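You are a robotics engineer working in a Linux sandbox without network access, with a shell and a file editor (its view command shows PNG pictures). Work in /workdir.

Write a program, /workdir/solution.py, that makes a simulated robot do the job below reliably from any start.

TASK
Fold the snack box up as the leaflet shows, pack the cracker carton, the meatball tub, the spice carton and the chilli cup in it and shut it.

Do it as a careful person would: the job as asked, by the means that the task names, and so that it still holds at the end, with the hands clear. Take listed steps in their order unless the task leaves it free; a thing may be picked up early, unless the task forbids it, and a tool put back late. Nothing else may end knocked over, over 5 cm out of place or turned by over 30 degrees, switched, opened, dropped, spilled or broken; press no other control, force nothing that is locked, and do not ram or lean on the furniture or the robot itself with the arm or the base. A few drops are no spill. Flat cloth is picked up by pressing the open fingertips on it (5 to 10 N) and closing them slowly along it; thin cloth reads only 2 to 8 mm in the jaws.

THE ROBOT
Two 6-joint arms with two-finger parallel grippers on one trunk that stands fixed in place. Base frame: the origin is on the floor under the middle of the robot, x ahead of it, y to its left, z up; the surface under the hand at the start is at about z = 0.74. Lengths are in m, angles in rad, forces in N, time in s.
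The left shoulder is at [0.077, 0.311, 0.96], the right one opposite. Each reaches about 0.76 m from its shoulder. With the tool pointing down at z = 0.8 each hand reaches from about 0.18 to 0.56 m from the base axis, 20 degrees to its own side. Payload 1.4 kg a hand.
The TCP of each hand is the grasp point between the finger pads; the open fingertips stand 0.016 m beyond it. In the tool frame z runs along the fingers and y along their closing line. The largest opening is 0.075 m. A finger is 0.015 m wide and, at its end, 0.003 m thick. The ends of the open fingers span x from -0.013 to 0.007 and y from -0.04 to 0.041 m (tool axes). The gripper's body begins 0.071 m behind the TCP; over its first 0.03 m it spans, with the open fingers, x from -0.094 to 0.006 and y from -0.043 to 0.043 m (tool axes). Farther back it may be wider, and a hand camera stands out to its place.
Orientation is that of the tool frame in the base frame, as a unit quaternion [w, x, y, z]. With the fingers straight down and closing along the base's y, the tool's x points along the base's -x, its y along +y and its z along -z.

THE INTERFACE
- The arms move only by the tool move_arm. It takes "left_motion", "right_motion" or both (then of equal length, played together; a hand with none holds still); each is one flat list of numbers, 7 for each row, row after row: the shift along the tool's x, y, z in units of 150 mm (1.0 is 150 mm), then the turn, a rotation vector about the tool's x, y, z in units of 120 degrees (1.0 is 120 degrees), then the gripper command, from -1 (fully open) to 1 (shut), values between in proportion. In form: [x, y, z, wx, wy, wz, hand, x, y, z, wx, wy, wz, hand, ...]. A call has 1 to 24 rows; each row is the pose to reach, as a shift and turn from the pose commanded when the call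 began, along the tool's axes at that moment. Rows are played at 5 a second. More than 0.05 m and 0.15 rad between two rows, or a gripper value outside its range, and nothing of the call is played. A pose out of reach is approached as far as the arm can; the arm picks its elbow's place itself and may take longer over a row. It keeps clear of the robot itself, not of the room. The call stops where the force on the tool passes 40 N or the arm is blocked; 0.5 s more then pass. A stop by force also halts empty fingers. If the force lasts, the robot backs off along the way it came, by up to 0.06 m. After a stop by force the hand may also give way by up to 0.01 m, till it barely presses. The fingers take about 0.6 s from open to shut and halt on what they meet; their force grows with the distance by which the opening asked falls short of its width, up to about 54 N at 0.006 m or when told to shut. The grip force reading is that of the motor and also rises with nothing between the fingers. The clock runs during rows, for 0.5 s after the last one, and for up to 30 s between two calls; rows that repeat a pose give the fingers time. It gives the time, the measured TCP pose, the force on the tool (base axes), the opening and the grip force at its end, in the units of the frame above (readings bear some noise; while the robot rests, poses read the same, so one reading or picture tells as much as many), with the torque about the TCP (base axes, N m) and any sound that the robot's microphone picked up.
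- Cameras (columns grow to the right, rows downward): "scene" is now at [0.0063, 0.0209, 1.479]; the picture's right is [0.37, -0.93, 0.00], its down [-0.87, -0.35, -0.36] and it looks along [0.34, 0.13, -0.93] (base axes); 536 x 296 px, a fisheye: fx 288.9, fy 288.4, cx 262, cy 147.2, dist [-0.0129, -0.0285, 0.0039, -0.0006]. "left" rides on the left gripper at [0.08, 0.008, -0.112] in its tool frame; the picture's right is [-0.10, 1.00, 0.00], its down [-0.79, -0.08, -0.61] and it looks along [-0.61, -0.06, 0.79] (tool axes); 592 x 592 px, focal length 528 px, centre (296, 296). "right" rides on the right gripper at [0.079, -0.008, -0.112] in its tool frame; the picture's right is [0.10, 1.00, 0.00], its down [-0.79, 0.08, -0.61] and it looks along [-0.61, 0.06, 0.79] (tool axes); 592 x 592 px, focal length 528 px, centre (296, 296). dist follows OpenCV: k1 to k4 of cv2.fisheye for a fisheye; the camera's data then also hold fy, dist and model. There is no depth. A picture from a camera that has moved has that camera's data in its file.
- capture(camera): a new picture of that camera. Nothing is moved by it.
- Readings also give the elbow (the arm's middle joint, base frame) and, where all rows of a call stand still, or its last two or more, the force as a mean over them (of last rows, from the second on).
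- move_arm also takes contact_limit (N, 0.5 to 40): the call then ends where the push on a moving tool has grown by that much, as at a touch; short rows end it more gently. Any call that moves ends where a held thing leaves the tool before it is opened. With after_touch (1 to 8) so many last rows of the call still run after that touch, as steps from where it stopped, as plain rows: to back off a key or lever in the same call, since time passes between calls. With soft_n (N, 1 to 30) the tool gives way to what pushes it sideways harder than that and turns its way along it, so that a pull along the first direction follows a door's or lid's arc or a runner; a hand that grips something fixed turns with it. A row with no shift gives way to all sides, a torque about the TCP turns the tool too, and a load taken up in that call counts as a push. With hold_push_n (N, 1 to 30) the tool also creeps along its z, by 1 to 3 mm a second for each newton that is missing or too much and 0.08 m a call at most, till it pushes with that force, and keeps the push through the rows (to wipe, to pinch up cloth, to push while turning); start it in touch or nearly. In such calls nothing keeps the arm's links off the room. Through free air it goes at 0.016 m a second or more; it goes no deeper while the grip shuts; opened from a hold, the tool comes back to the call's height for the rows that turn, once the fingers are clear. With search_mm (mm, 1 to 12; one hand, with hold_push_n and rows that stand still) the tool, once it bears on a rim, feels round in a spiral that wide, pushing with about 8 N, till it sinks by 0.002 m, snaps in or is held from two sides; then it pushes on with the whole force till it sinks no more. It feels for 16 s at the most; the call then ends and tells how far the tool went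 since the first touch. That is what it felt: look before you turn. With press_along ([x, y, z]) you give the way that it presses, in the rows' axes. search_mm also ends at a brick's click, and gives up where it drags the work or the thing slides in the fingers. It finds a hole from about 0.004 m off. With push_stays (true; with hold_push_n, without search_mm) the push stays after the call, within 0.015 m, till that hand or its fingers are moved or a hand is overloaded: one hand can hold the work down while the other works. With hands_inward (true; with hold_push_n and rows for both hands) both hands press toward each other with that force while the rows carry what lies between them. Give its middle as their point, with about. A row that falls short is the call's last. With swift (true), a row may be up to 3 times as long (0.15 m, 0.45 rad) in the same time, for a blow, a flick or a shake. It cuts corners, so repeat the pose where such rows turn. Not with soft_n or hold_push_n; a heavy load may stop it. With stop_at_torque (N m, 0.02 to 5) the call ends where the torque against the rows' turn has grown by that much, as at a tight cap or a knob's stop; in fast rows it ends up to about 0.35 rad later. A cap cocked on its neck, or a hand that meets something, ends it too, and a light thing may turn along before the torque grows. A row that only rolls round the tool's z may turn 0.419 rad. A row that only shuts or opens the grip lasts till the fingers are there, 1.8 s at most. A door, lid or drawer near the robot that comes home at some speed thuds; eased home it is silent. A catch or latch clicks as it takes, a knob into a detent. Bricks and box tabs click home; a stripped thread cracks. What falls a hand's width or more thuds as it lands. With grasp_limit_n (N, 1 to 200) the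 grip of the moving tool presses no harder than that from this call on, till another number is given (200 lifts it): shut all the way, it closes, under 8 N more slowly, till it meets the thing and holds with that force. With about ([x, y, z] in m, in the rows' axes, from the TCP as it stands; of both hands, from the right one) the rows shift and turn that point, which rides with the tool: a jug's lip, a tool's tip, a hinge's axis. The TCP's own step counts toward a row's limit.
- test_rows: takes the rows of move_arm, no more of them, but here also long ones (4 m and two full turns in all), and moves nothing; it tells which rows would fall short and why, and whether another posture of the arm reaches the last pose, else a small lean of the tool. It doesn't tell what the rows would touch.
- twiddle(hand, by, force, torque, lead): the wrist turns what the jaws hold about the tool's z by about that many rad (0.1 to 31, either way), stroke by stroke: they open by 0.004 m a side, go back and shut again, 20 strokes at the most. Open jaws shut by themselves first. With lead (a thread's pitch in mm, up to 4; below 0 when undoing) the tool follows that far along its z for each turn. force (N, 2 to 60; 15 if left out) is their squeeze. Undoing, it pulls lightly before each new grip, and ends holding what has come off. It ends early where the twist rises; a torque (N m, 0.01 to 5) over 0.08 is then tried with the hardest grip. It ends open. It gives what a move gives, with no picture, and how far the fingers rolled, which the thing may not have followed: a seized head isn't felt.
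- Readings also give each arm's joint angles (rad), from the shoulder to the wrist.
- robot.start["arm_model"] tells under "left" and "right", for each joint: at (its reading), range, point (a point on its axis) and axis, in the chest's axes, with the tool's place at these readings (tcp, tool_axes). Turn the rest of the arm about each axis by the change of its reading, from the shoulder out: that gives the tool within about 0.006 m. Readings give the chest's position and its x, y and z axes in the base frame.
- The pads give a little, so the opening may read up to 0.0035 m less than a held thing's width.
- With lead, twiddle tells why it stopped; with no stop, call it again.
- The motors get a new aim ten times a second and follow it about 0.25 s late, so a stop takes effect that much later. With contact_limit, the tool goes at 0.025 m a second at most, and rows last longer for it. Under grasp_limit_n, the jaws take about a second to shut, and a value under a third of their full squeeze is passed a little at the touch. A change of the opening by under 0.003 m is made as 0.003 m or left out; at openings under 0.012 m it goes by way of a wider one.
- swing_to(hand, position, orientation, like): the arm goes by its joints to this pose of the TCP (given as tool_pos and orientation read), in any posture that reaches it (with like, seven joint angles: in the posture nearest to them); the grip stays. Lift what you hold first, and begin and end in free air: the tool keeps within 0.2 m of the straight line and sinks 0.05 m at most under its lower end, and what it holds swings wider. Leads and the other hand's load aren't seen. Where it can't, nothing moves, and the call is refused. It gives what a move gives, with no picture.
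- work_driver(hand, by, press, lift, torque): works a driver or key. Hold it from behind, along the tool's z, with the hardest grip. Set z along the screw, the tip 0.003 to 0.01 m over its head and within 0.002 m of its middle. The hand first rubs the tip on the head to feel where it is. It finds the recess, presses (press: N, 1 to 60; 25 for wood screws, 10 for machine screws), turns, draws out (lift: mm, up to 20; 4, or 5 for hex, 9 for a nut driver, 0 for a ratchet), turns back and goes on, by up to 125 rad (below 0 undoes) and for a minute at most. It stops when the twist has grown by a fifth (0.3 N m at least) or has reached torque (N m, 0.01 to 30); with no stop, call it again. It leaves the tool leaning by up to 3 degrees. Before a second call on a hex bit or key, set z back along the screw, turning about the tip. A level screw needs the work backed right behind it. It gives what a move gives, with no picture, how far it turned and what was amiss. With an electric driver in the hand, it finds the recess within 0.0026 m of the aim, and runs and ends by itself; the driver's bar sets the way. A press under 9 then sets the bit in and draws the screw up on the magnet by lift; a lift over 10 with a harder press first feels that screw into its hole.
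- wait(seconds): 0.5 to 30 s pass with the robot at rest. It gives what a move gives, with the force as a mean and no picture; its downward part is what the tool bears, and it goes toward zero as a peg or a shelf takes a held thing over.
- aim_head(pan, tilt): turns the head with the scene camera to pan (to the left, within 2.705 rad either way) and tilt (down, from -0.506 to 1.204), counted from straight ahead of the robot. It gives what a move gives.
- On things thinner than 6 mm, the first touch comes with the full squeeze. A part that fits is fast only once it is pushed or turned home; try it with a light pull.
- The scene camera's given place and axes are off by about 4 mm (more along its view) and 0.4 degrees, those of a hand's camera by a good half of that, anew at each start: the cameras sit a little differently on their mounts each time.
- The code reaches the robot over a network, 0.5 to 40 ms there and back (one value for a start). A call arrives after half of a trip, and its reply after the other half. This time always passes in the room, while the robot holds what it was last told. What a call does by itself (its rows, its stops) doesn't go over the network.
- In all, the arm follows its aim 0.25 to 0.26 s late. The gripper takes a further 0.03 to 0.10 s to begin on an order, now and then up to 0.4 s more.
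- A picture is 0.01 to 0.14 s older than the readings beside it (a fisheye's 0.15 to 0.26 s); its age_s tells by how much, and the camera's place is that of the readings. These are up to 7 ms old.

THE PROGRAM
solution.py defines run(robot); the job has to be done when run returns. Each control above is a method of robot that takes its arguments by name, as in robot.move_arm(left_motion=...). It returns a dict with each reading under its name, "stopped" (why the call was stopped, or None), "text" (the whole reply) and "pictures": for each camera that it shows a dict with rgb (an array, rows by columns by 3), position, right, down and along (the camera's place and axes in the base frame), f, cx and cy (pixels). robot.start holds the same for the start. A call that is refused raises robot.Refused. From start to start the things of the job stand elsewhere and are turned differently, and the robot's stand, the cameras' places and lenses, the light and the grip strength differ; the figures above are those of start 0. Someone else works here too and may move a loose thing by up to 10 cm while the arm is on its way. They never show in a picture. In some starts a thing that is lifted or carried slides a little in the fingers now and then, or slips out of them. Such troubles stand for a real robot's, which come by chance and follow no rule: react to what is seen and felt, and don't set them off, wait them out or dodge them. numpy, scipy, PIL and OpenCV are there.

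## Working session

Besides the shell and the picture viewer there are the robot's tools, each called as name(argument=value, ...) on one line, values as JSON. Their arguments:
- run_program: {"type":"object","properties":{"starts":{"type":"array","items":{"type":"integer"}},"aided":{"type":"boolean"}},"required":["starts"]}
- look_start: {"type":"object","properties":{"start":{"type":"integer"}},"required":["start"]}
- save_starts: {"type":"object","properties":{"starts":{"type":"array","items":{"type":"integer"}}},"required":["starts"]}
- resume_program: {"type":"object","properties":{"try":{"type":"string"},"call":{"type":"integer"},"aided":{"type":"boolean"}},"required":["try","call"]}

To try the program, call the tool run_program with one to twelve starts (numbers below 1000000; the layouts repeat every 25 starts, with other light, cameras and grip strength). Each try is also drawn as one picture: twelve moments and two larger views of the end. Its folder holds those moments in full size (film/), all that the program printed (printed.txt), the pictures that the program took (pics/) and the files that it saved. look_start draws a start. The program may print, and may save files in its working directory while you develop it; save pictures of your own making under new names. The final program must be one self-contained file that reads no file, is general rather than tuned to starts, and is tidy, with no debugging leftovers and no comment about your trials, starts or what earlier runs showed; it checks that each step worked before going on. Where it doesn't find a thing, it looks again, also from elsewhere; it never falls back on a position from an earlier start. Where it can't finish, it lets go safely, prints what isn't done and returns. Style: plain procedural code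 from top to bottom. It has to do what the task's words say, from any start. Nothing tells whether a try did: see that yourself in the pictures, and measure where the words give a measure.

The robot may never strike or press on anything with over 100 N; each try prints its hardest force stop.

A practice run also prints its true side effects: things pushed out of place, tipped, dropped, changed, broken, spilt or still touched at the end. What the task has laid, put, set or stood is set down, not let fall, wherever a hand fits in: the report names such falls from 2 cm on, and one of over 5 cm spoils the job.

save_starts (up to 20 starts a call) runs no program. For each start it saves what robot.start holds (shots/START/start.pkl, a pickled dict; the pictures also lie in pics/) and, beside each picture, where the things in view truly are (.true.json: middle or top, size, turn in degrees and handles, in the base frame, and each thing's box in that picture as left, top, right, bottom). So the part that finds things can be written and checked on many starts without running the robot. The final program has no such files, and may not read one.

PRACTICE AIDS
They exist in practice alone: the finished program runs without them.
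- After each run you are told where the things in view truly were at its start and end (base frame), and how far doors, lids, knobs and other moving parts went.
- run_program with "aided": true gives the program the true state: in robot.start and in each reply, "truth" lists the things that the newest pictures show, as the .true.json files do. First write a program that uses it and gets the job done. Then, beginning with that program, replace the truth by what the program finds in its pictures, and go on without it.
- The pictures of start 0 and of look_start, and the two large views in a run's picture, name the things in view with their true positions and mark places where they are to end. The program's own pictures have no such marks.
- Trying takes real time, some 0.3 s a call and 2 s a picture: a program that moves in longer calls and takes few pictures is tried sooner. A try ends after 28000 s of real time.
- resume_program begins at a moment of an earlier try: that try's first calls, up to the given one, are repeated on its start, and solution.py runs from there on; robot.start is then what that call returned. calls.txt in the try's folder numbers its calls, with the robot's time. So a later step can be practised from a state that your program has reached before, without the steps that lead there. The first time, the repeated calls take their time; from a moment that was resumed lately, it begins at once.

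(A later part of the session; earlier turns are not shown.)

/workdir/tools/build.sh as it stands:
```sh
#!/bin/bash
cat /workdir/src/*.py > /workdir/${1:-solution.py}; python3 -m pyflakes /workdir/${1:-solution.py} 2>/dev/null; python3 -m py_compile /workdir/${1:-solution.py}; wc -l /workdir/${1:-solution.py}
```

```bash
cd /workdir && cat src/b_box.py src/d_see.py
```

```text
# ------------------------------------------------------------------ the box

BASE_X, BASE_Y = 91.5, 81.5
EAR_Y, WALL_Y, TOP_Y = 78.2, 130.6, 137.5
WING_X, FLAP_Y = 87.0, 284.0
TABLE, CARD = 740, 3


def mirrored(half):
    return half + [(-x, y) for x, y in half[::-1]]


def panel_table():
    """name: parent, a point of its crease, the way it extends when flat, its outline in the flat blank."""
    table = {
        "base": (None, (0, 0), (0, 1), mirrored([(BASE_X, BASE_Y), (BASE_X, -BASE_Y)])),
        "front wall": ("base", (0, BASE_Y), (0, 1), mirrored([(92.9, WALL_Y), (92.9, BASE_Y)])),
        "wall top": ("front wall", (0, WALL_Y), (0, 1), mirrored([(88.5, TOP_Y), (88.9, WALL_Y)])),
        "inner wall": ("wall top", (0, TOP_Y), (0, 1), mirrored(
            [(34, 183.5), (35, 186.5), (67.5, 186.5), (68.5, 183.5), (85.7, 183.5), (88.5, TOP_Y)])),
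        "back wall": ("base", (0, -BASE_Y), (0, -1), mirrored([(BASE_X, -BASE_Y), (BASE_X, -WALL_Y)])),
        "lid": ("back wall", (0, -WALL_Y), (0, -1), mirrored([(WING_X, -WALL_Y), (WING_X, -FLAP_Y)])),
        "flap": ("lid", (0, -FLAP_Y), (0, -1), mirrored([(82.1, -FLAP_Y), (70.4, -324.7)])),
    }
    for end, s in ENDS.items():
        for name, parent, crease, out, outline in (
                (" side", "base", (BASE_X, 0), (1, 0),
                 [(BASE_X, EAR_Y), (140.4, EAR_Y), (140.4, -EAR_Y), (BASE_X, -EAR_Y)]),
                (" front ear", end + " side", (0, EAR_Y), (0, 1),
                 [(94.7, EAR_Y), (94.7, 137.3), (128.4, 137.3), (138.5, 117.1), (138.4, EAR_Y)]),
                (" back ear", end + " side", (0, -EAR_Y), (0, -1),
                 [(138.4, -EAR_Y), (138.5, -115), (128.4, -135.1), (94.6, -135.1), (94.6, -EAR_Y)]),
                (" wing", "lid", (WING_X, 0), (1, 0),
                 [(WING_X, -137.1), (99.3, -141), (110.3, -152), (119.3, -165.6), (127.8, -182.5), (127.8, -261.5),
                  (WING_X, -277.5)])):
            table[end + name] = (parent, (s * crease[0], crease[1]), (s * out[0], out[1]),
                                 [(s * x, y) for x, y in outline[::s]])
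    return table


ENDS = {"far": 1, "near": -1}
PANELS = panel_table()
CREASES = list(PANELS)[1:]
ROLLED = {"front wall": 90, "wall top": 81, "inner wall": 98}
SHUT = {"back wall": 88, "lid": 94, "flap": 85}


def family(name):
    """The panel and all that hang on it."""
    return [name] + [member for child in CREASES if PANELS[child][0] == name for member in family(child)]


def curled(curl):
    """How the two creases of the front wall's roll share this angle when nothing presses on them."""
    top = np.interp(curl, (0, 80), (0, 54))
    return {"wall top": top, "inner wall": curl - top}


def is_rolled():
    return bool(S["angles"]["inner wall"] > 90)


def is_shut():
    return S["angles"]["back wall"] > 80 and S["angles"]["back wall"] + S["angles"]["lid"] > 170


def is_locked(name):
    return is_rolled() and (name in ROLLED or "front ear" in name)


def panel_frames(angles):
    """For each panel, the turn and shift that take the flat blank's points to their place in the box frame."""
    frames = {"base": (np.eye(3), np.zeros(3))}
    for name in CREASES:
        parent, crease, out, _ = PANELS[name]
        turn, shift = frames[parent]
        fold, pivot = rot(np.cross([*out, 0], Z), angles[name]), vec(*crease, CARD / 2)
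        frames[name] = turn @ fold, shift + turn @ (pivot - fold @ pivot)
    return frames


def on_panel(name, point, changes=None):
    """Box-frame place of a point of the flat blank, as the box stands or with some angles changed."""
    turn, shift = panel_frames({**S["angles"], **(changes or {})})[name]
    return turn @ np.array(point, float) + shift


def from_box(points):
    x, y, yaw = S["box"]
    return vec(x, y, TABLE) + np.array(points, float) @ rot(Z, yaw).T


def to_box(points):
    x, y, yaw = S["box"]
    return (points - vec(x, y, TABLE)) @ rot(Z, yaw)


def at(tip, axes, width=0, finger=0, force=(0, 0, 0), squeeze=0):
    """An aim given in the box frame."""
    turn = rot(Z, S["box"][2])
    return aim(from_box(tip), turn @ axes, width, finger, turn @ vec(*force), squeeze)


def moved(goal, by, **changes):
    """The aim shifted in the box frame."""
    return dict(goal, tip=goal["tip"] + rot(Z, S["box"][2]) @ vec(*by), **changes)


def tilted(x, y):
    """Tool axes leant toward +x and +y by these angles, the jaws closing along y."""
    along = -unit(vec(np.tan(np.radians(x)), np.tan(np.radians(y)), 1))
    return facing(along, np.cross(along, unit(np.cross(Y, along))))


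def facing(along, closing):
    """Tool axes from the direction of the fingers and that of the +y finger."""
    return np.c_[np.cross(closing, along), closing, along]


def pinching(grip, changes=None, width=2, force=(0, 0, 0)):
    """The aim that has the jaws round a panel; at the card's own width they pinch it.

    grip: the panel and, on the flat blank, the fingertips' place, their bearing and whether the +y finger is on top.
    """
    name, point, pointing, upper = grip
    turn, shift = panel_frames({**S["angles"], **(changes or {})})[name]
    tip, axes = turn @ vec(*point, CARD / 2) + shift, turn @ facing(heading(pointing), upper * Z)
    return at(tip, axes, width, 0, force, 4 * (width == 2))


# ------------------------------------------------------------------ cameras


def picture_pose(picture):
    axes = Rotation.from_matrix(np.c_[picture["right"], picture["down"], picture["along"]]).as_matrix()
    return 1000 * vec(*picture["position"]), axes


def view_of(camera, picture):
    """A picture with its colours balanced, and with where the arms were when it was taken."""
    rgb = cv2.GaussianBlur(picture["rgb"].astype(np.float32), (0, 0), 0.6 if camera == "scene" else 0.8)
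    coarse = cv2.blur(rgb, (7, 7))[::7, ::7].reshape(-1, 3) + 1
    cast = np.log(coarse[coarse[:, 1] > 40] / coarse[coarse[:, 1] > 40, 1:2])
    warmth = cast[:, 0] - cast[:, 2]
    rgb /= np.exp(np.median(cast[warmth < np.percentile(warmth, 5) + 0.15], axis=0)).astype(np.float32)
    place, axes = picture_pose(picture)
    slope = np.hypot(*np.gradient(np.log(rgb[..., 0] + 15)))
    busy = cv2.GaussianBlur(slope, (0, 0), 0.8 if camera == "scene" else 2) - cv2.GaussianBlur(slope, (0, 0), 8)
    view = {"camera": camera, "lens": picture, "rgb": rgb, "warm": rgb[..., 0] - rgb[..., 2], "busy": busy,
            "pose": (place, axes), "nudge": np.zeros(6)}
    if camera in HANDS:
        offset, turn = S["mount"][camera]
        view["q"] = joints_at(camera, place - axes @ turn.T @ offset, axes @ turn.T)
    view["clear"] = clear_of_robot(view, rgb.shape[:2])
    return view


def snap(camera):
    return view_of(camera, call("capture", camera=camera)["pictures"][camera])


def camera_pose(view):
    """Where the view's camera truly was, as far as its errors are known."""
    if view["camera"] in HANDS:
        tcp, tool = true_pose(view["camera"], view["q"])
        offset, turn = S["mount"][view["camera"]]
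        place, axes = tcp + tool @ offset, tool @ turn
    else:
        place, axes = view["pose"]
    slip = S["errors"][view["camera"]][18:24] + view["nudge"]
    return place + axes @ slip[:3], axes @ spin(slip[3:])


def project(view, points):
    """Pixel places of points of the base frame."""
    (place, axes), lens = camera_pose(view), view["lens"]
    ray = (points - place) @ axes
    flat = ray[..., :2] / np.maximum(ray[..., 2:], 1)
    if "dist" in lens:
        angle = np.arctan(np.linalg.norm(flat, axis=-1, keepdims=True))
        flat = unit(flat) * angle * np.polyval([*lens["dist"][::-1], 1], angle**2)
    return flat * [lens["f"], lens.get("fy", lens["f"])] + [lens["cx"] - 0.5, lens["cy"] - 0.5]


def sample(image, pixels):
    pixels = np.float32(pixels)
    return cv2.remap(image, pixels[..., 0], pixels[..., 1], cv2.INTER_LINEAR)


def clear_of_robot(view, size):
    """The picture's pixels that show neither an arm nor the trunk's plate."""
    (place, axes), f = camera_pose(view), view["lens"]["f"]
    clear = np.ones(size, np.uint8)
    parts = [(strip, np.ones(len(strip))) for strip in PLATE]
    for hand in HANDS:
        own = hand == view["camera"]
        middles, radii = arm_balls(hand, view["q"] if own else read_joints(hand), OPEN if own else read_width(hand), true=True)
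        clear[int(0.78 * size[0]):] *= not own
        parts += [(middles[group], radii[group]) for group in BALL_GROUPS]
    for middles, radii in parts:
        seen = (middles - place) @ axes[:, 2] > radii + 10
        rims = middles[seen, None] + radii[seen, None, None] * (CIRCLE @ axes.T)
        if seen.any():
            cv2.fillConvexPoly(clear, cv2.convexHull(np.int32(project(view, rims).reshape(-1, 2).clip(-5000, 5000))), 0)
    return cv2.erode(clear, np.ones((int(f / 50),) * 2), borderValue=0)


def top_view(view, image, height=0):
    """The image as it lies on a level plane at this height over the table; rows go with x and columns with y."""
    return sample(image, project(view, TOP_GRID + (TABLE + height) * Z))


CIRCLE = vec(*[heading(degrees) for degrees in range(0, 360, 30)])
PLATE = [vec(*[[x, y + side, 859] for x in range(-40, 161, 20) for side in (-58, 58)]) for y in range(-406, 407, 116)]
TOP_STEP = 3
TOP_GRID = np.moveaxis(np.mgrid[0:960:TOP_STEP, -840:660:TOP_STEP, 0:1], 0, -1)[:, :, 0].astype(float)


# ------------------------------------------------------------------ seeing the box

SLOTS = [[(s * 32, 72), (s * 68.6, 72), (s * 68.6, 76.5), (s * 32, 76.5)][::s] for s in (1, -1)]
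MAP_ORIGIN = vec(-150, -335)
LEEWAY = (0.6, 0.0015)


def blank_map():
    """The flat blank in half millimetres: each panel's number, or -1."""
    chart = np.full((1060, 600), -1, np.int8)
    for number, outline in [*enumerate(panel[3] for panel in PANELS.values()), *[(-1, slot) for slot in SLOTS]]:
        cv2.fillPoly(chart, [np.int32(32 * (vec(*outline) - MAP_ORIGIN))], number, shift=4)
    return chart


def panel_at(points):
    column, row = np.moveaxis(np.int32(np.clip(2 * (points[..., :2] - MAP_ORIGIN) + 0.5, 0, [599, 1059])), -1, 0)
    return BLANK[row, column]


def rim_points():
    """Points along the panels' outlines: their panel, place, outward direction and whether the edge is a cut one."""
    rows = []
    for number, outline in [*enumerate(panel[3] for panel in PANELS.values()), *[(0, slot) for slot in SLOTS]]:
        for a, b in zip(vec(*outline), np.roll(outline, -1, 0)):
            length, (x, y) = np.linalg.norm(b - a), unit(b - a)
            for t in np.linspace(2, length - 2, int(length / 4)) * (length >= 8):
                rows.append([number, *(a + t * vec(x, y)), 0, -y, x, 0])
    numbers, places, outward = np.int32(rows)[:, 0], vec(*rows)[:, 1:4], vec(*rows)[:, 4:]
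    return numbers, places, outward, panel_at(places + outward) < 0


BLANK = blank_map()
RIM_PANEL, RIM, RIM_OUT, RIM_CUT = rim_points()


def placed_panels():
    """Turns and shifts that take the flat blank's points into the base frame, by panel number."""
    turns, shifts = zip(*panel_frames(S["angles"]).values())
    return rot(Z, S["box"][2]) @ np.array(turns), from_box(shifts)


def placed(panels, numbers, points):
    return np.einsum("nij,nj->ni", panels[0][numbers], points) + panels[1][numbers]


def first_hit(panels, eye, points):
    """The panel that the line of sight through each point meets first (or -1), and how far beyond the point."""
    turns, shifts = panels
    start = np.einsum("pi,pij->pj", eye - shifts, turns)[:, None]
    rays = unit(points - eye) @ turns
    far = (CARD * (start[..., 2] > CARD / 2) - start[..., 2]) / (rays[..., 2] + 1e-9)
    far[(far < 0) | (panel_at(start + far[..., None] * rays) != np.arange(len(turns))[:, None])] = np.inf
    return np.where(np.isinf(far.min(0)), -1, far.argmin(0)), far.min(0) - np.linalg.norm(points - eye, axis=1)


def card_edges(view):
    """The rim points that this view should show, and which of them show as a line rather than as the end of the card."""
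    panels, eye = placed_panels(), camera_pose(view)[0]
    turns = panels[0][RIM_PANEL]
    local = np.einsum("ni,nij->nj", eye - panels[1][RIM_PANEL], turns) - RIM
    flat = RIM + CARD * Z * (local[:, 2:] > CARD / 2)
    points, out = placed(panels, RIM_PANEL, flat), np.einsum("nij,nj->ni", turns, RIM_OUT)
    pixels = project(view, points)
    along = unit(project(view, points + np.cross(out, turns[:, :, 2])) - pixels)
    normals = along[:, ::-1] * [1, -1]
    scale = ((project(view, points + out) - pixels) * normals).sum(1)
    thick = abs(((project(view, points + CARD * turns[:, :, 2]) - pixels) * normals).sum(1))
    inward = out * (2.5 / np.maximum(abs(scale), 0.01))[:, None]
    inner, outer = (first_hit(panels, eye, points + s * inward)[0] for s in (-1, 1))
    bare, level = RIM_CUT & (first_hit(panels, eye, points)[1] > -3), turns[:, 2, 2] > 0.9
    fluted = bare & ((local * RIM_OUT).sum(1) > 0) & (thick > 1.5)
    apart = bare & (inner == RIM_PANEL) & (outer >= 0) & (abs((turns[:, :, 2] * panels[0][outer, :, 2]).sum(1)) < 0.8)
    line = (fluted | apart) & ~level
    flat[line & fluted, 2] = CARD / 2
    keep = (line | (inner == RIM_PANEL) & ((outer < 0) | fluted)) & (sample(view["clear"], pixels[None])[0] > 0)
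    pixels = project(view, placed(panels, RIM_PANEL, flat))
    return np.flatnonzero(keep), flat[keep], pixels[keep], (normals * np.sign(scale)[:, None])[keep], line[keep]


def find_edges(view, pixels, normals, line, reach):
    """Where, within reach along each normal, the card's colour ends or a line lies, and whether it is plain enough."""
    if not len(pixels):
        return pixels, np.zeros(0, bool)
    offsets = np.arange(-reach - 2, reach + 2.1, 0.5)
    spots = pixels[:, None] + offsets[:, None] * normals[:, None]
    warm, busy = (np.mean([sample(view[image], spots + aside * normals[:, None, ::-1] * [1, -1]) for aside in (-2, 0, 2)], axis=0)
                  for image in ("warm", "busy"))
    plain = np.where(line[:, None], busy[:, 3:-3] / 0.006, warm[:, 1:-5] - warm[:, 5:-1])
    peaks = (plain[:, 1:-1] >= plain[:, :-2]) & (plain[:, 1:-1] > plain[:, 2:])
    worth = peaks * np.minimum(plain[:, 1:-1], 0.7 * plain.max(1, keepdims=True)) / (1 + (offsets[4:-4] / reach)**2)
    rows, best = np.arange(len(pixels)), worth.argmax(1)
    before, peak, after = (plain[rows, best + i] for i in range(3))
    offset = offsets[4:-4][best] + 0.25 * np.clip((before - after) / np.minimum(before - 2 * peak + after, -1e-3), -2, 2)
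    least = np.where(line, 1, np.maximum(5, 0.22 * warm[rows, best + 1]))
    return pixels + offset[:, None] * normals, peaks[rows, best] & (peak > least)


def misfit_of(view, rims, flat, spots, normals):
    return lambda: ((project(view, placed(placed_panels(), RIM_PANEL[rims], flat)) - spots) * normals).sum(1)


def rims_of(panels):
    return np.isin(RIM_PANEL, [list(PANELS).index(name) for name in panels])


def match_card(view, reach, panels=PANELS):
    """Pair the panels' expected edges with those in the picture; returns what tells how far they lie apart."""
    rims, flat, pixels, normals, line = card_edges(view)
    spots, found = find_edges(view, pixels, normals, line, max(1.5, reach * (0.4 if view["camera"] == "scene" else 1)))
    view["support"] = rims, found
    found = found & rims_of(panels)[rims]
    return misfit_of(view, rims[found], flat[found], spots[found], normals[found])


def own_knobs(view, leeway):
    """A view's camera may be off by itself, by about the leeway in mm and rad."""
    return [(view["nudge"], i, 0, leeway[i // 3]) for i in range(6)]


def slopes_of(misfit, knobs):
    """The misfit, and how it changes when each knob (holder, key, expected value, spread) is turned by its spread."""
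    now, slopes = misfit(), []
    for holder, key, _, spread in knobs:
        holder[key] += spread / 1000
        slopes.append(1000 * (misfit() - now))
        holder[key] -= spread / 1000
    return now, np.array(slopes)


def adjust(views, knobs, reaches, panels=PANELS, leeway=LEEWAY):
    """Turn the knobs till the model's edges lie on those of the views."""
    shared = len(knobs)
    knobs = knobs + [knob for view in views for knob in own_knobs(view, leeway)]
    for reach in reaches:
        misfits = [match_card(view, reach, panels) for view in views]
        for _ in range(2):
            weight, pull = np.eye(len(knobs)), vec(*[(usual - holder[key]) / spread for holder, key, usual, spread in knobs])
            for number, misfit in enumerate(misfits):
                own = np.r_[:shared, shared + 6 * number + np.arange(6)]
                now, slopes = slopes_of(misfit, [knobs[i] for i in own])
                trusted = slopes / (1 + (4 * now / reach)**2) / (reach / 2)**2
                weight[np.ix_(own, own)] += trusted @ slopes.T
                pull[own] -= trusted @ now
            for (holder, key, _, spread), change in zip(knobs, np.linalg.solve(weight, pull)):
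                holder[key] += spread * change


def card_mask(view):
    red, green, blue = np.moveaxis(view["rgb"] + 3, -1, 0)
    return (red > 1.25 * blue) & (red < 2.6 * blue) & (green > 0.66 * red) & (green > 1.08 * blue) & (red > 35)


def board_mask(view):
    red, green, blue = np.moveaxis(view["rgb"] + 3, -1, 0)
    return (green > 2.2 * blue) & (red > green) & (red < 1.7 * green)


def card_chart(view):
    """The top view's cells as 1 where they show card or what is in the box, -1 elsewhere and 0 where the robot hides them."""
    if "chart" not in view:
        card = binary_fill_holes(cv2.morphologyEx(np.uint8(card_mask(view)), cv2.MORPH_CLOSE, np.ones((3, 3))))
        view["chart"] = np.pad(top_view(view, view["clear"] * np.where(card & ~board_mask(view), 1, -1).astype(np.float32)), 125)
    return view["chart"]


def search_box(view, yaws, within=1000):
    """The place and yaw at which the box, folded as it is, covers most card in this view; how much, and what share of it."""
    eye, was, results = camera_pose(view)[0], S["box"], []
    low, high = (np.clip(np.int32((was[:2] - TOP_GRID[0, 0, :2] + by) / TOP_STEP), 0, TOP_GRID.shape[:2])
                 for by in (-within, within))
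    chart, frames = card_chart(view)[low[0]:high[0] + 250, low[1]:high[1] + 250], panel_frames(S["angles"])
    outlines = [np.c_[PANELS[name][3], np.ones(len(PANELS[name][3]))] @ turn.T + shift for name, (turn, shift) in frames.items()]
    for yaw in yaws:
        shape, turn = np.zeros((251, 251), np.float32), rot(Z, yaw)
        for outline in outlines:
            corners = outline @ turn.T + vec(*was[:2], TABLE)
            shadow = eye + (corners - eye) * (TABLE - eye[2]) / (corners[:, 2:] - eye[2])
            cv2.fillPoly(shape, [np.int32(16 * ((shadow[:, 1::-1] - was[1::-1]) / TOP_STEP + 125))], 1, shift=4)
        cover = cv2.matchTemplate(chart, shape, cv2.TM_CCORR)
        cell = low + np.unravel_index(cover.argmax(), cover.shape)
        results.append((cover.max(), cover.max() / shape.sum(), *TOP_GRID[tuple(cell)][:2], yaw))
    return vec(*max(results)[2:]), *max(results)[:2]
```

```bash
cd /workdir && cat src/e_look.py
```

```text
# ------------------------------------------------------------------ looking

# An arm's errors: 6 joint offsets, 6 joints' flex, its base's shift and turn, its camera's shift and turn.
USUAL_ERRORS = vec(*[0] * 7, 0.0005, 0.002, 0.009, 0.009, 0, *[0] * 12)
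ERROR_SPREAD = vec(*[0.02] * 3, *[0.05] * 3, 1e-6, 0.002, 0.003, 0.012, 0.015, 0.01,
                   *[12] * 3, *[0.012] * 3, *[2.5] * 3, *[0.004] * 3)
PARKED = {"left": aim([250, 500, 980], lean(225, 15, -90), OPEN), "right": aim([200, -600, 980], lean(115, 15, -90), OPEN)}


def park():
    for hand in HANDS:
        if np.linalg.norm(S["aim"][hand]["tip"] - PARKED[hand]["tip"]) > 5:
            swing(hand, PARKED[hand])


def outlooks(hand, targets, count, far, steep=0.64):
    """Aims in free air from which the hand's camera sees one of the targets steeply from above."""
    chance, room, goals = np.random.default_rng(S["looks"]), room_around(hand, OPEN), []
    offset, turn = S["mount"][hand]
    S["looks"] += 1
    for _ in range(4000):
        axes = lean(*chance.uniform([0, 0, 0], [360, 50, 360]))
        sight = axes @ turn @ unit(vec(0, -0.2, 1))
        goal = aim(chance.choice(targets) - chance.uniform(*far) * sight + axes @ (FINGER_END * Z - offset), axes, OPEN)
        if sight[2] < -steep and spare(hand, goal) > 0.2 and room(joints_for(hand, goal)) > 35:
            goals.append(goal)
            if len(goals) == count:
                break
    return goals


def telling_views(hand, goals, knobs, count, haste):
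    """Those of the aims whose pictures together tell most about the knobs, in a short round."""
    news, q, known, chosen = [], joints_for(hand, S["aim"][hand]), np.eye(len(knobs)), []
    for goal in goals:
        view = {"camera": hand, "lens": S["lens"][hand], "q": joints_for(hand, goal), "nudge": np.zeros(6)}
        view["clear"] = clear_of_robot(view, (int(2 * view["lens"]["cy"]), int(2 * view["lens"]["cx"])))
        slopes = slopes_of(misfit_of(view, *card_edges(view)[:4]), knobs + own_knobs(view, LEEWAY))[1] / 3
        shared, own = slopes[:-6], slopes[-6:]
        told = shared @ shared.T - shared @ own.T @ np.linalg.solve(own @ own.T + np.eye(6), own @ shared.T)
        news.append((told, view["q"], goal))
    for _ in range(min(count, len(news))):
        gains = [np.linalg.slogdet(known + told)[1] - haste * np.linalg.norm(place - q) for told, place, _ in news]
        chosen.append(news.pop(np.argmax(gains)))
        known = known + chosen[-1][0]
    while chosen:
        _, q, goal = chosen.pop(np.argmin([np.linalg.norm(place - q) for _, place, _ in chosen]))
        yield goal


def snap_from(hand, goal):
    """A view from this aim, or None where the arm doesn't get there."""
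    if read_width(hand) < OPEN - 3:
        set_jaws(hand, OPEN)
    try:
        swing(hand, goal, rest=3)
    except Trouble:
        return None
    return snap(hand)


def support(views, among=None, afresh=True):
    """How many of these rim points the views show where they are expected, and how many they should show."""
    for view in views * afresh:
        match_card(view, 3)
    rims, found = (np.concatenate(part) for part in zip(*[view["support"] for view in views]))
    found = found if among is None else found[among[rims]]
    return int(found.sum()), len(found)


def register(view):
    """Find by how much the camera of this view is off, the box's place being known. Tells whether that worked."""
    seeming, (place, axes) = search_box(view, S["box"][2] + np.arange(-8, 9, 2), 60)[0], camera_pose(view)
    turn = rot(Z, S["box"][2] - seeming[2])
    moved = turn @ (place - [*seeming[:2], 0]) + [*S["box"][:2], 0]
    view["nudge"][:] = *((moved - place) @ axes), *unspin(axes.T @ turn @ axes)
    adjust([view], [], (20, 14, 8, 5, 3), leeway=(15, 0.05))
    found, expected = support([view])
    return found > max(40, 0.7 * expected)


def calibrate(hand, count):
    """Learn where the hand truly is, and how its joints drag, from views of the flat blank."""
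    errors, views, drags = S["errors"][hand], [], []
    knobs = [(errors, i, USUAL_ERRORS[i], ERROR_SPREAD[i]) for i in range(24)]
    for _ in range(3):
        for goal in telling_views(hand, outlooks(hand, card_points(), 70, (200, 330)), knobs, count - len(views), 0):
            view = snap_from(hand, goal)
            if view and register(view):
                views.append(view)
                drags.append((joints_at(hand, *S["sent"][hand]) - view["q"]) * S["sense"][hand])
                adjust(views, knobs, (4,))
        if len(views) >= 0.8 * count:
            adjust(views, knobs, (3, 2))
            S["lag"][hand] = np.clip(np.median(drags, axis=0), 0, 3 * USUAL_LAG)
            return views
    raise Trouble("the " + hand + " hand's camera does not show the blank well enough")


def agreement(views):
    """How well the views bear the box out; cut edges, which show best, count threefold."""
    found, expected = vec(*support(views)) + 2 * vec(*support(views, RIM_CUT, False))
    return (found - 0.45 * expected) / 3


def place_knobs():
    return [(S["box"], i, S["box"][i], spread) for i, spread in enumerate((15, 15, 8))]


def doubt(name, doubtful):
    if is_locked(name):
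        return 0.3
    return 40 if name in doubtful else 1 if abs(S["angles"][name]) < 3 else 4


def angle_knobs(doubtful):
    return [(S["angles"], name, S["angles"][name], doubt(name, doubtful)) for name in CREASES]


def steady(doubtful):
    """The panels that can be trusted to stand as they are thought to."""
    loose = [*doubtful, "back wall"] if S["angles"]["back wall"] > 5 else doubtful
    return [name for name in PANELS if not any(name in family(other) for other in loose) or is_locked(name)]


def place_box(view, folds, others=()):
    """Find the box in the scene picture; it is folded in one of these ways or, less likely, in one of the others."""
    was, covering, results = S["box"], [], []
    for S["angles"] in others:
        covering.append((search_box(view, was[2] + np.arange(-42, 43, 6), 200)[1], S["angles"]))
    for angles in [*folds, *[angles for _, angles in sorted(covering, key=lambda pair: -pair[0])[:4]]]:
        S["box"], S["angles"] = was, dict(angles)
        S["box"] = search_box(view, was[2] + np.arange(-45, 46, 3), 200)[0]
        view["nudge"][:] = 0
        adjust([view], place_knobs(), (16, 8, 4), steady(["back wall"] * bool(others)))
        if others:
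            adjust([view], [(S["angles"], name, S["angles"][name], 8) for name in SHUT], (20, 12, 6), family("back wall"))
        results.append((agreement([view]) + 5 * (len(results) < len(folds)), S["box"], S["angles"]))
    _, S["box"], S["angles"] = max(results, key=lambda result: result[0])


def remember(view):
    """Keep in mind which of the box's edges the scene picture shows."""
    match_card(view, 3)
    rims, found = view["support"]
    S["seen"] = view["nudge"], np.isin(np.arange(len(RIM)), rims[found])


def find_box(folds, others=()):
    park()
    view = snap("scene")
    place_box(view, folds, others)
    remember(view)
    return view


def choose(views, guesses, spread):
    """Take that of the guessed angles with which the box's edges agree best with the views."""
    usual, worth = dict(S["angles"]), []
    for guess in guesses:
        S["angles"].update(guess)
        worth.append(agreement(views) - 2 * (sum(guess[name] - usual[name] for name in guess) / spread)**2)
    S["angles"].update(guesses[np.argmax(worth)])


def scan(views, name, spread):
    """Try the angles round the supposed one; with the back wall's, also the slopes of the lid."""
    now, reach = S["angles"][name], min(4 * spread, 24 if name in ("back wall", "lid") else 200)
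    step, least = {"back wall": 8, "lid": 2}.get(name, 4), -90 if name == "flap" else -10
    angles = np.unique(np.clip(now + np.arange(-reach, reach + 1, step), least, 116))
    if name == "back wall":
        slopes = S["angles"]["lid"] + now + np.arange(-21, 22, 3)
        choose(views, [{name: angle, "lid": slope - angle} for angle in angles for slope in slopes], spread)
    else:
        choose(views, [{name: angle} for angle in angles], spread)


def fit_box(views, doubtful):
    """Fit the box's place and angles to the views. Tells whether they bear the result out."""
    adjust(views, place_knobs(), (20, 12, 6), steady(doubtful))
    for name in CREASES:
        found, expected = support(views, rims_of(family(name) if name in ("front wall", "lid") else [name]))
        if name in ROLLED:
            if name == "front wall" and not S["seated"] and (set(ROLLED) & set(doubtful) or found < 0.6 * (expected - 4)):
                loose = [(wall, 0) for wall in range(0, 64, 4)] + [(wall, curl) for wall in (45, 52) for curl in range(6, 124, 6)]
                choose(views, [ROLLED] + [{"front wall": wall, **curled(curl)} for wall, curl in loose], 150)
        elif name in doubtful:
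            scan(views, name, 40)
        elif found < 0.7 * (expected - 4) and not is_locked(name):
            scan(views, name, 6)
    adjust(views, place_knobs() + angle_knobs(doubtful), (8, 6, 4, 3))
    found, expected = support(views)
    edges = [support(views, rims_of(family(name)) & RIM_CUT, False) for name in set(doubtful) - set(steady(doubtful))]
    return found > max(8, 0.6 * expected) and (is_shut() or all(seen > max(8, 0.48 * wanted) for seen, wanted in edges))


def measure(views, doubtful, hands):
    """Add views from these hands, one after the other, till they show how the box stands. Tells whether they did."""
    targets = [from_box(on_panel(name, [*np.mean(PANELS[name][3], axis=0), 1])) for name in ["base", *doubtful]]
    for hand in hands:
        swaying = [{"lid": S["angles"]["lid"] + by} for by in (-15, 15) if "lid" not in steady(doubtful)]
        S["things"]["lid"] = np.vstack([card_points(changes) for changes in [{}, *swaying]])
        goals = outlooks(hand, targets, 24, (230, 380))
        more = [snap_from(hand, goal) for goal in telling_views(hand, goals, place_knobs() + angle_knobs(doubtful), 2, 0.7)]
        views += [view for view in more if view]
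        park()
        del S["things"]["lid"]
        if any(more) and fit_box(views, doubtful):
            return True
    return False


def lid_folds():
    """The box as it is thought to be, but with back wall and lid in all the ways in which they may stand."""
    return [{**S["angles"], "back wall": wall, "lid": lid} for wall in (0, 25, 48, 70, 87) for lid in (0, 20, 40, 57, 72, 94)
            if lid < 60 or wall > 60]


def look(doubtful=(), before=None):
    """Measure where the box stands and how it is folded; before holds the angles that it had before the last step."""
    folds = [S["angles"]] + [before] * bool(doubtful)
    if is_rolled() and "inner wall" in doubtful:
        folds.append({**S["angles"], "front wall": 50, **curled(100)})
    others = lid_folds() * ("lid" not in steady(doubtful))
    for hands in (("right", "left"), ("left", "right", "left"), ("right", "left", "right", "left")):
        view = find_box(folds, others)
        if not S["calibrated"] or measure([view], doubtful, hands):
            remember(view)
            return
    raise Trouble("the pictures do not show how the box stands")
```

```bash
cd /workdir && cmp solution.py tmp/sol_131.py && echo same; tools/build.sh tmp/sol_134.py; diff tmp/sol_131.py tmp/sol_134.py; awk 'length>130' tmp/sol_134.py; python -c "
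import importlib.util
s=importlib.util.spec_from_file_location('s','tmp/sol_134.py'); m=importlib.util.module_from_spec(s); s.loader.exec_module(m); print('ok', hasattr(m,'run'))"; wc tmp/sol_134.py
```

```text
same
2348 /workdir/tmp/sol_134.py
22a23
> #   missed                      the handles by which the box has just failed to be moved
377c378
<     S.update(robot=robot, reply=robot.start, clicks=0, sent={}, aim={}, mount={}, lens={}, things={}, goods={})
---
>     S.update(robot=robot, reply=robot.start, clicks=0, sent={}, aim={}, mount={}, lens={}, things={}, goods={}, missed=[])
1326c1327
<             move("right", [hooked(ear, inner, 1, 43, INNER, 9, 43)], step=4, rest=2, grasp_limit_n=22)
---
>             move("right", [hooked(ear, inner, 1, 43, INNER, 6, 43)], step=4, rest=2, grasp_limit_n=22)
1384c1385
<     """Move the box to this place by what is the easiest to reach."""
---
>     """Move the box to this place by what is the easiest to reach; if need be, a slide stops short of the leaflet."""
1392,1393c1393,1397
<     S["box"] = place
<     leaving = [comfort(goal) for _, _, _, goal, _ in handles()]
---
>     taking = [min(comfort(goal), (step is slide) * (goal["tip"][0] - S["edge"] - 15) / 100) for step, _, goal, _, _ in handles()]
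>     for short in (0, 10, 20, 30):
>         S["box"] = place - short * X
>         options += [(min(at_first, comfort(goal)) - drawback - short / 200, step, handle, S["box"])
>                     for (step, handle, _, goal, drawback), at_first in zip(handles(), taking) if step is slide or not short]
1395,1397d1398
<     for (step, handle, goal, _, drawback), later in zip(handles(), leaving):
<         on_table = 0 if step is carry else (goal["tip"][0] - S["edge"] - 15) / 100
<         options.append((min(comfort(goal), later, on_table) - drawback, step, handle))
1400c1401,1402
<     _, step, handle = max(options, key=lambda option: option[0])
---
>     _, step, handle, place = max(options, key=lambda option: option[0] - S["missed"].count(option[2]) / 25)
>     S["missed"].append(handle)
1401a1404
>     S["missed"] = []
ok True
  2348  14968 112029 tmp/sol_134.py
```

```bash
cd /workdir && cp tmp/sol_134.py solution.py
sed -n 1375,1410p solution.py
```

```text
        if side > 60:
            for leaning in (0, 30, -30):
                grip = side_grip(end, 10, leaning, 30)
                yield carry, grip, pinching(grip, width=30), pinching(grip, width=22), abs(leaning) / 300
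        elif side < 10 and S["angles"][end + " back ear"] < 10:
            for ear in ((s, 1), (s, -1)):
                yield slide, ear, beside_ear(ear, 145, 0), hooked(ear, (95 * s, -104, 3), 6, 43, INNER), 0.02


def shift_box(place):
    """Move the box to this place by what is the easiest to reach; if need be, a slide stops short of the leaflet."""
    first, options = S["box"], []

    def comfort(goal):
        card, (middles, radii) = card_points(), arm_balls("right", joints_for("right", goal), goal["width"], true=True)
        things = KDTree(np.vstack([*S["things"].values(), card[card[:, 2] > TABLE + 60]]))
        return min(ease("right", goal), ((things.query(middles)[0] - radii).min() - 25) / 100)

    taking = [min(comfort(goal), (step is slide) * (goal["tip"][0] - S["edge"] - 15) / 100) for step, _, goal, _, _ in handles()]
    for short in (0, 10, 20, 30):
        S["box"] = place - short * X
        options += [(min(at_first, comfort(goal)) - drawback - short / 200, step, handle, S["box"])
                    for (step, handle, _, goal, drawback), at_first in zip(handles(), taking) if step is slide or not short]
    S["box"] = first
    if not options:
        raise Trouble("there is nothing to move the box by")
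    _, step, handle, place = max(options, key=lambda option: option[0] - S["missed"].count(option[2]) / 25)
    S["missed"].append(handle)
    step(handle, place)
    S["missed"] = []


# ------------------------------------------------------------------ folding


def lift_side(end):
```

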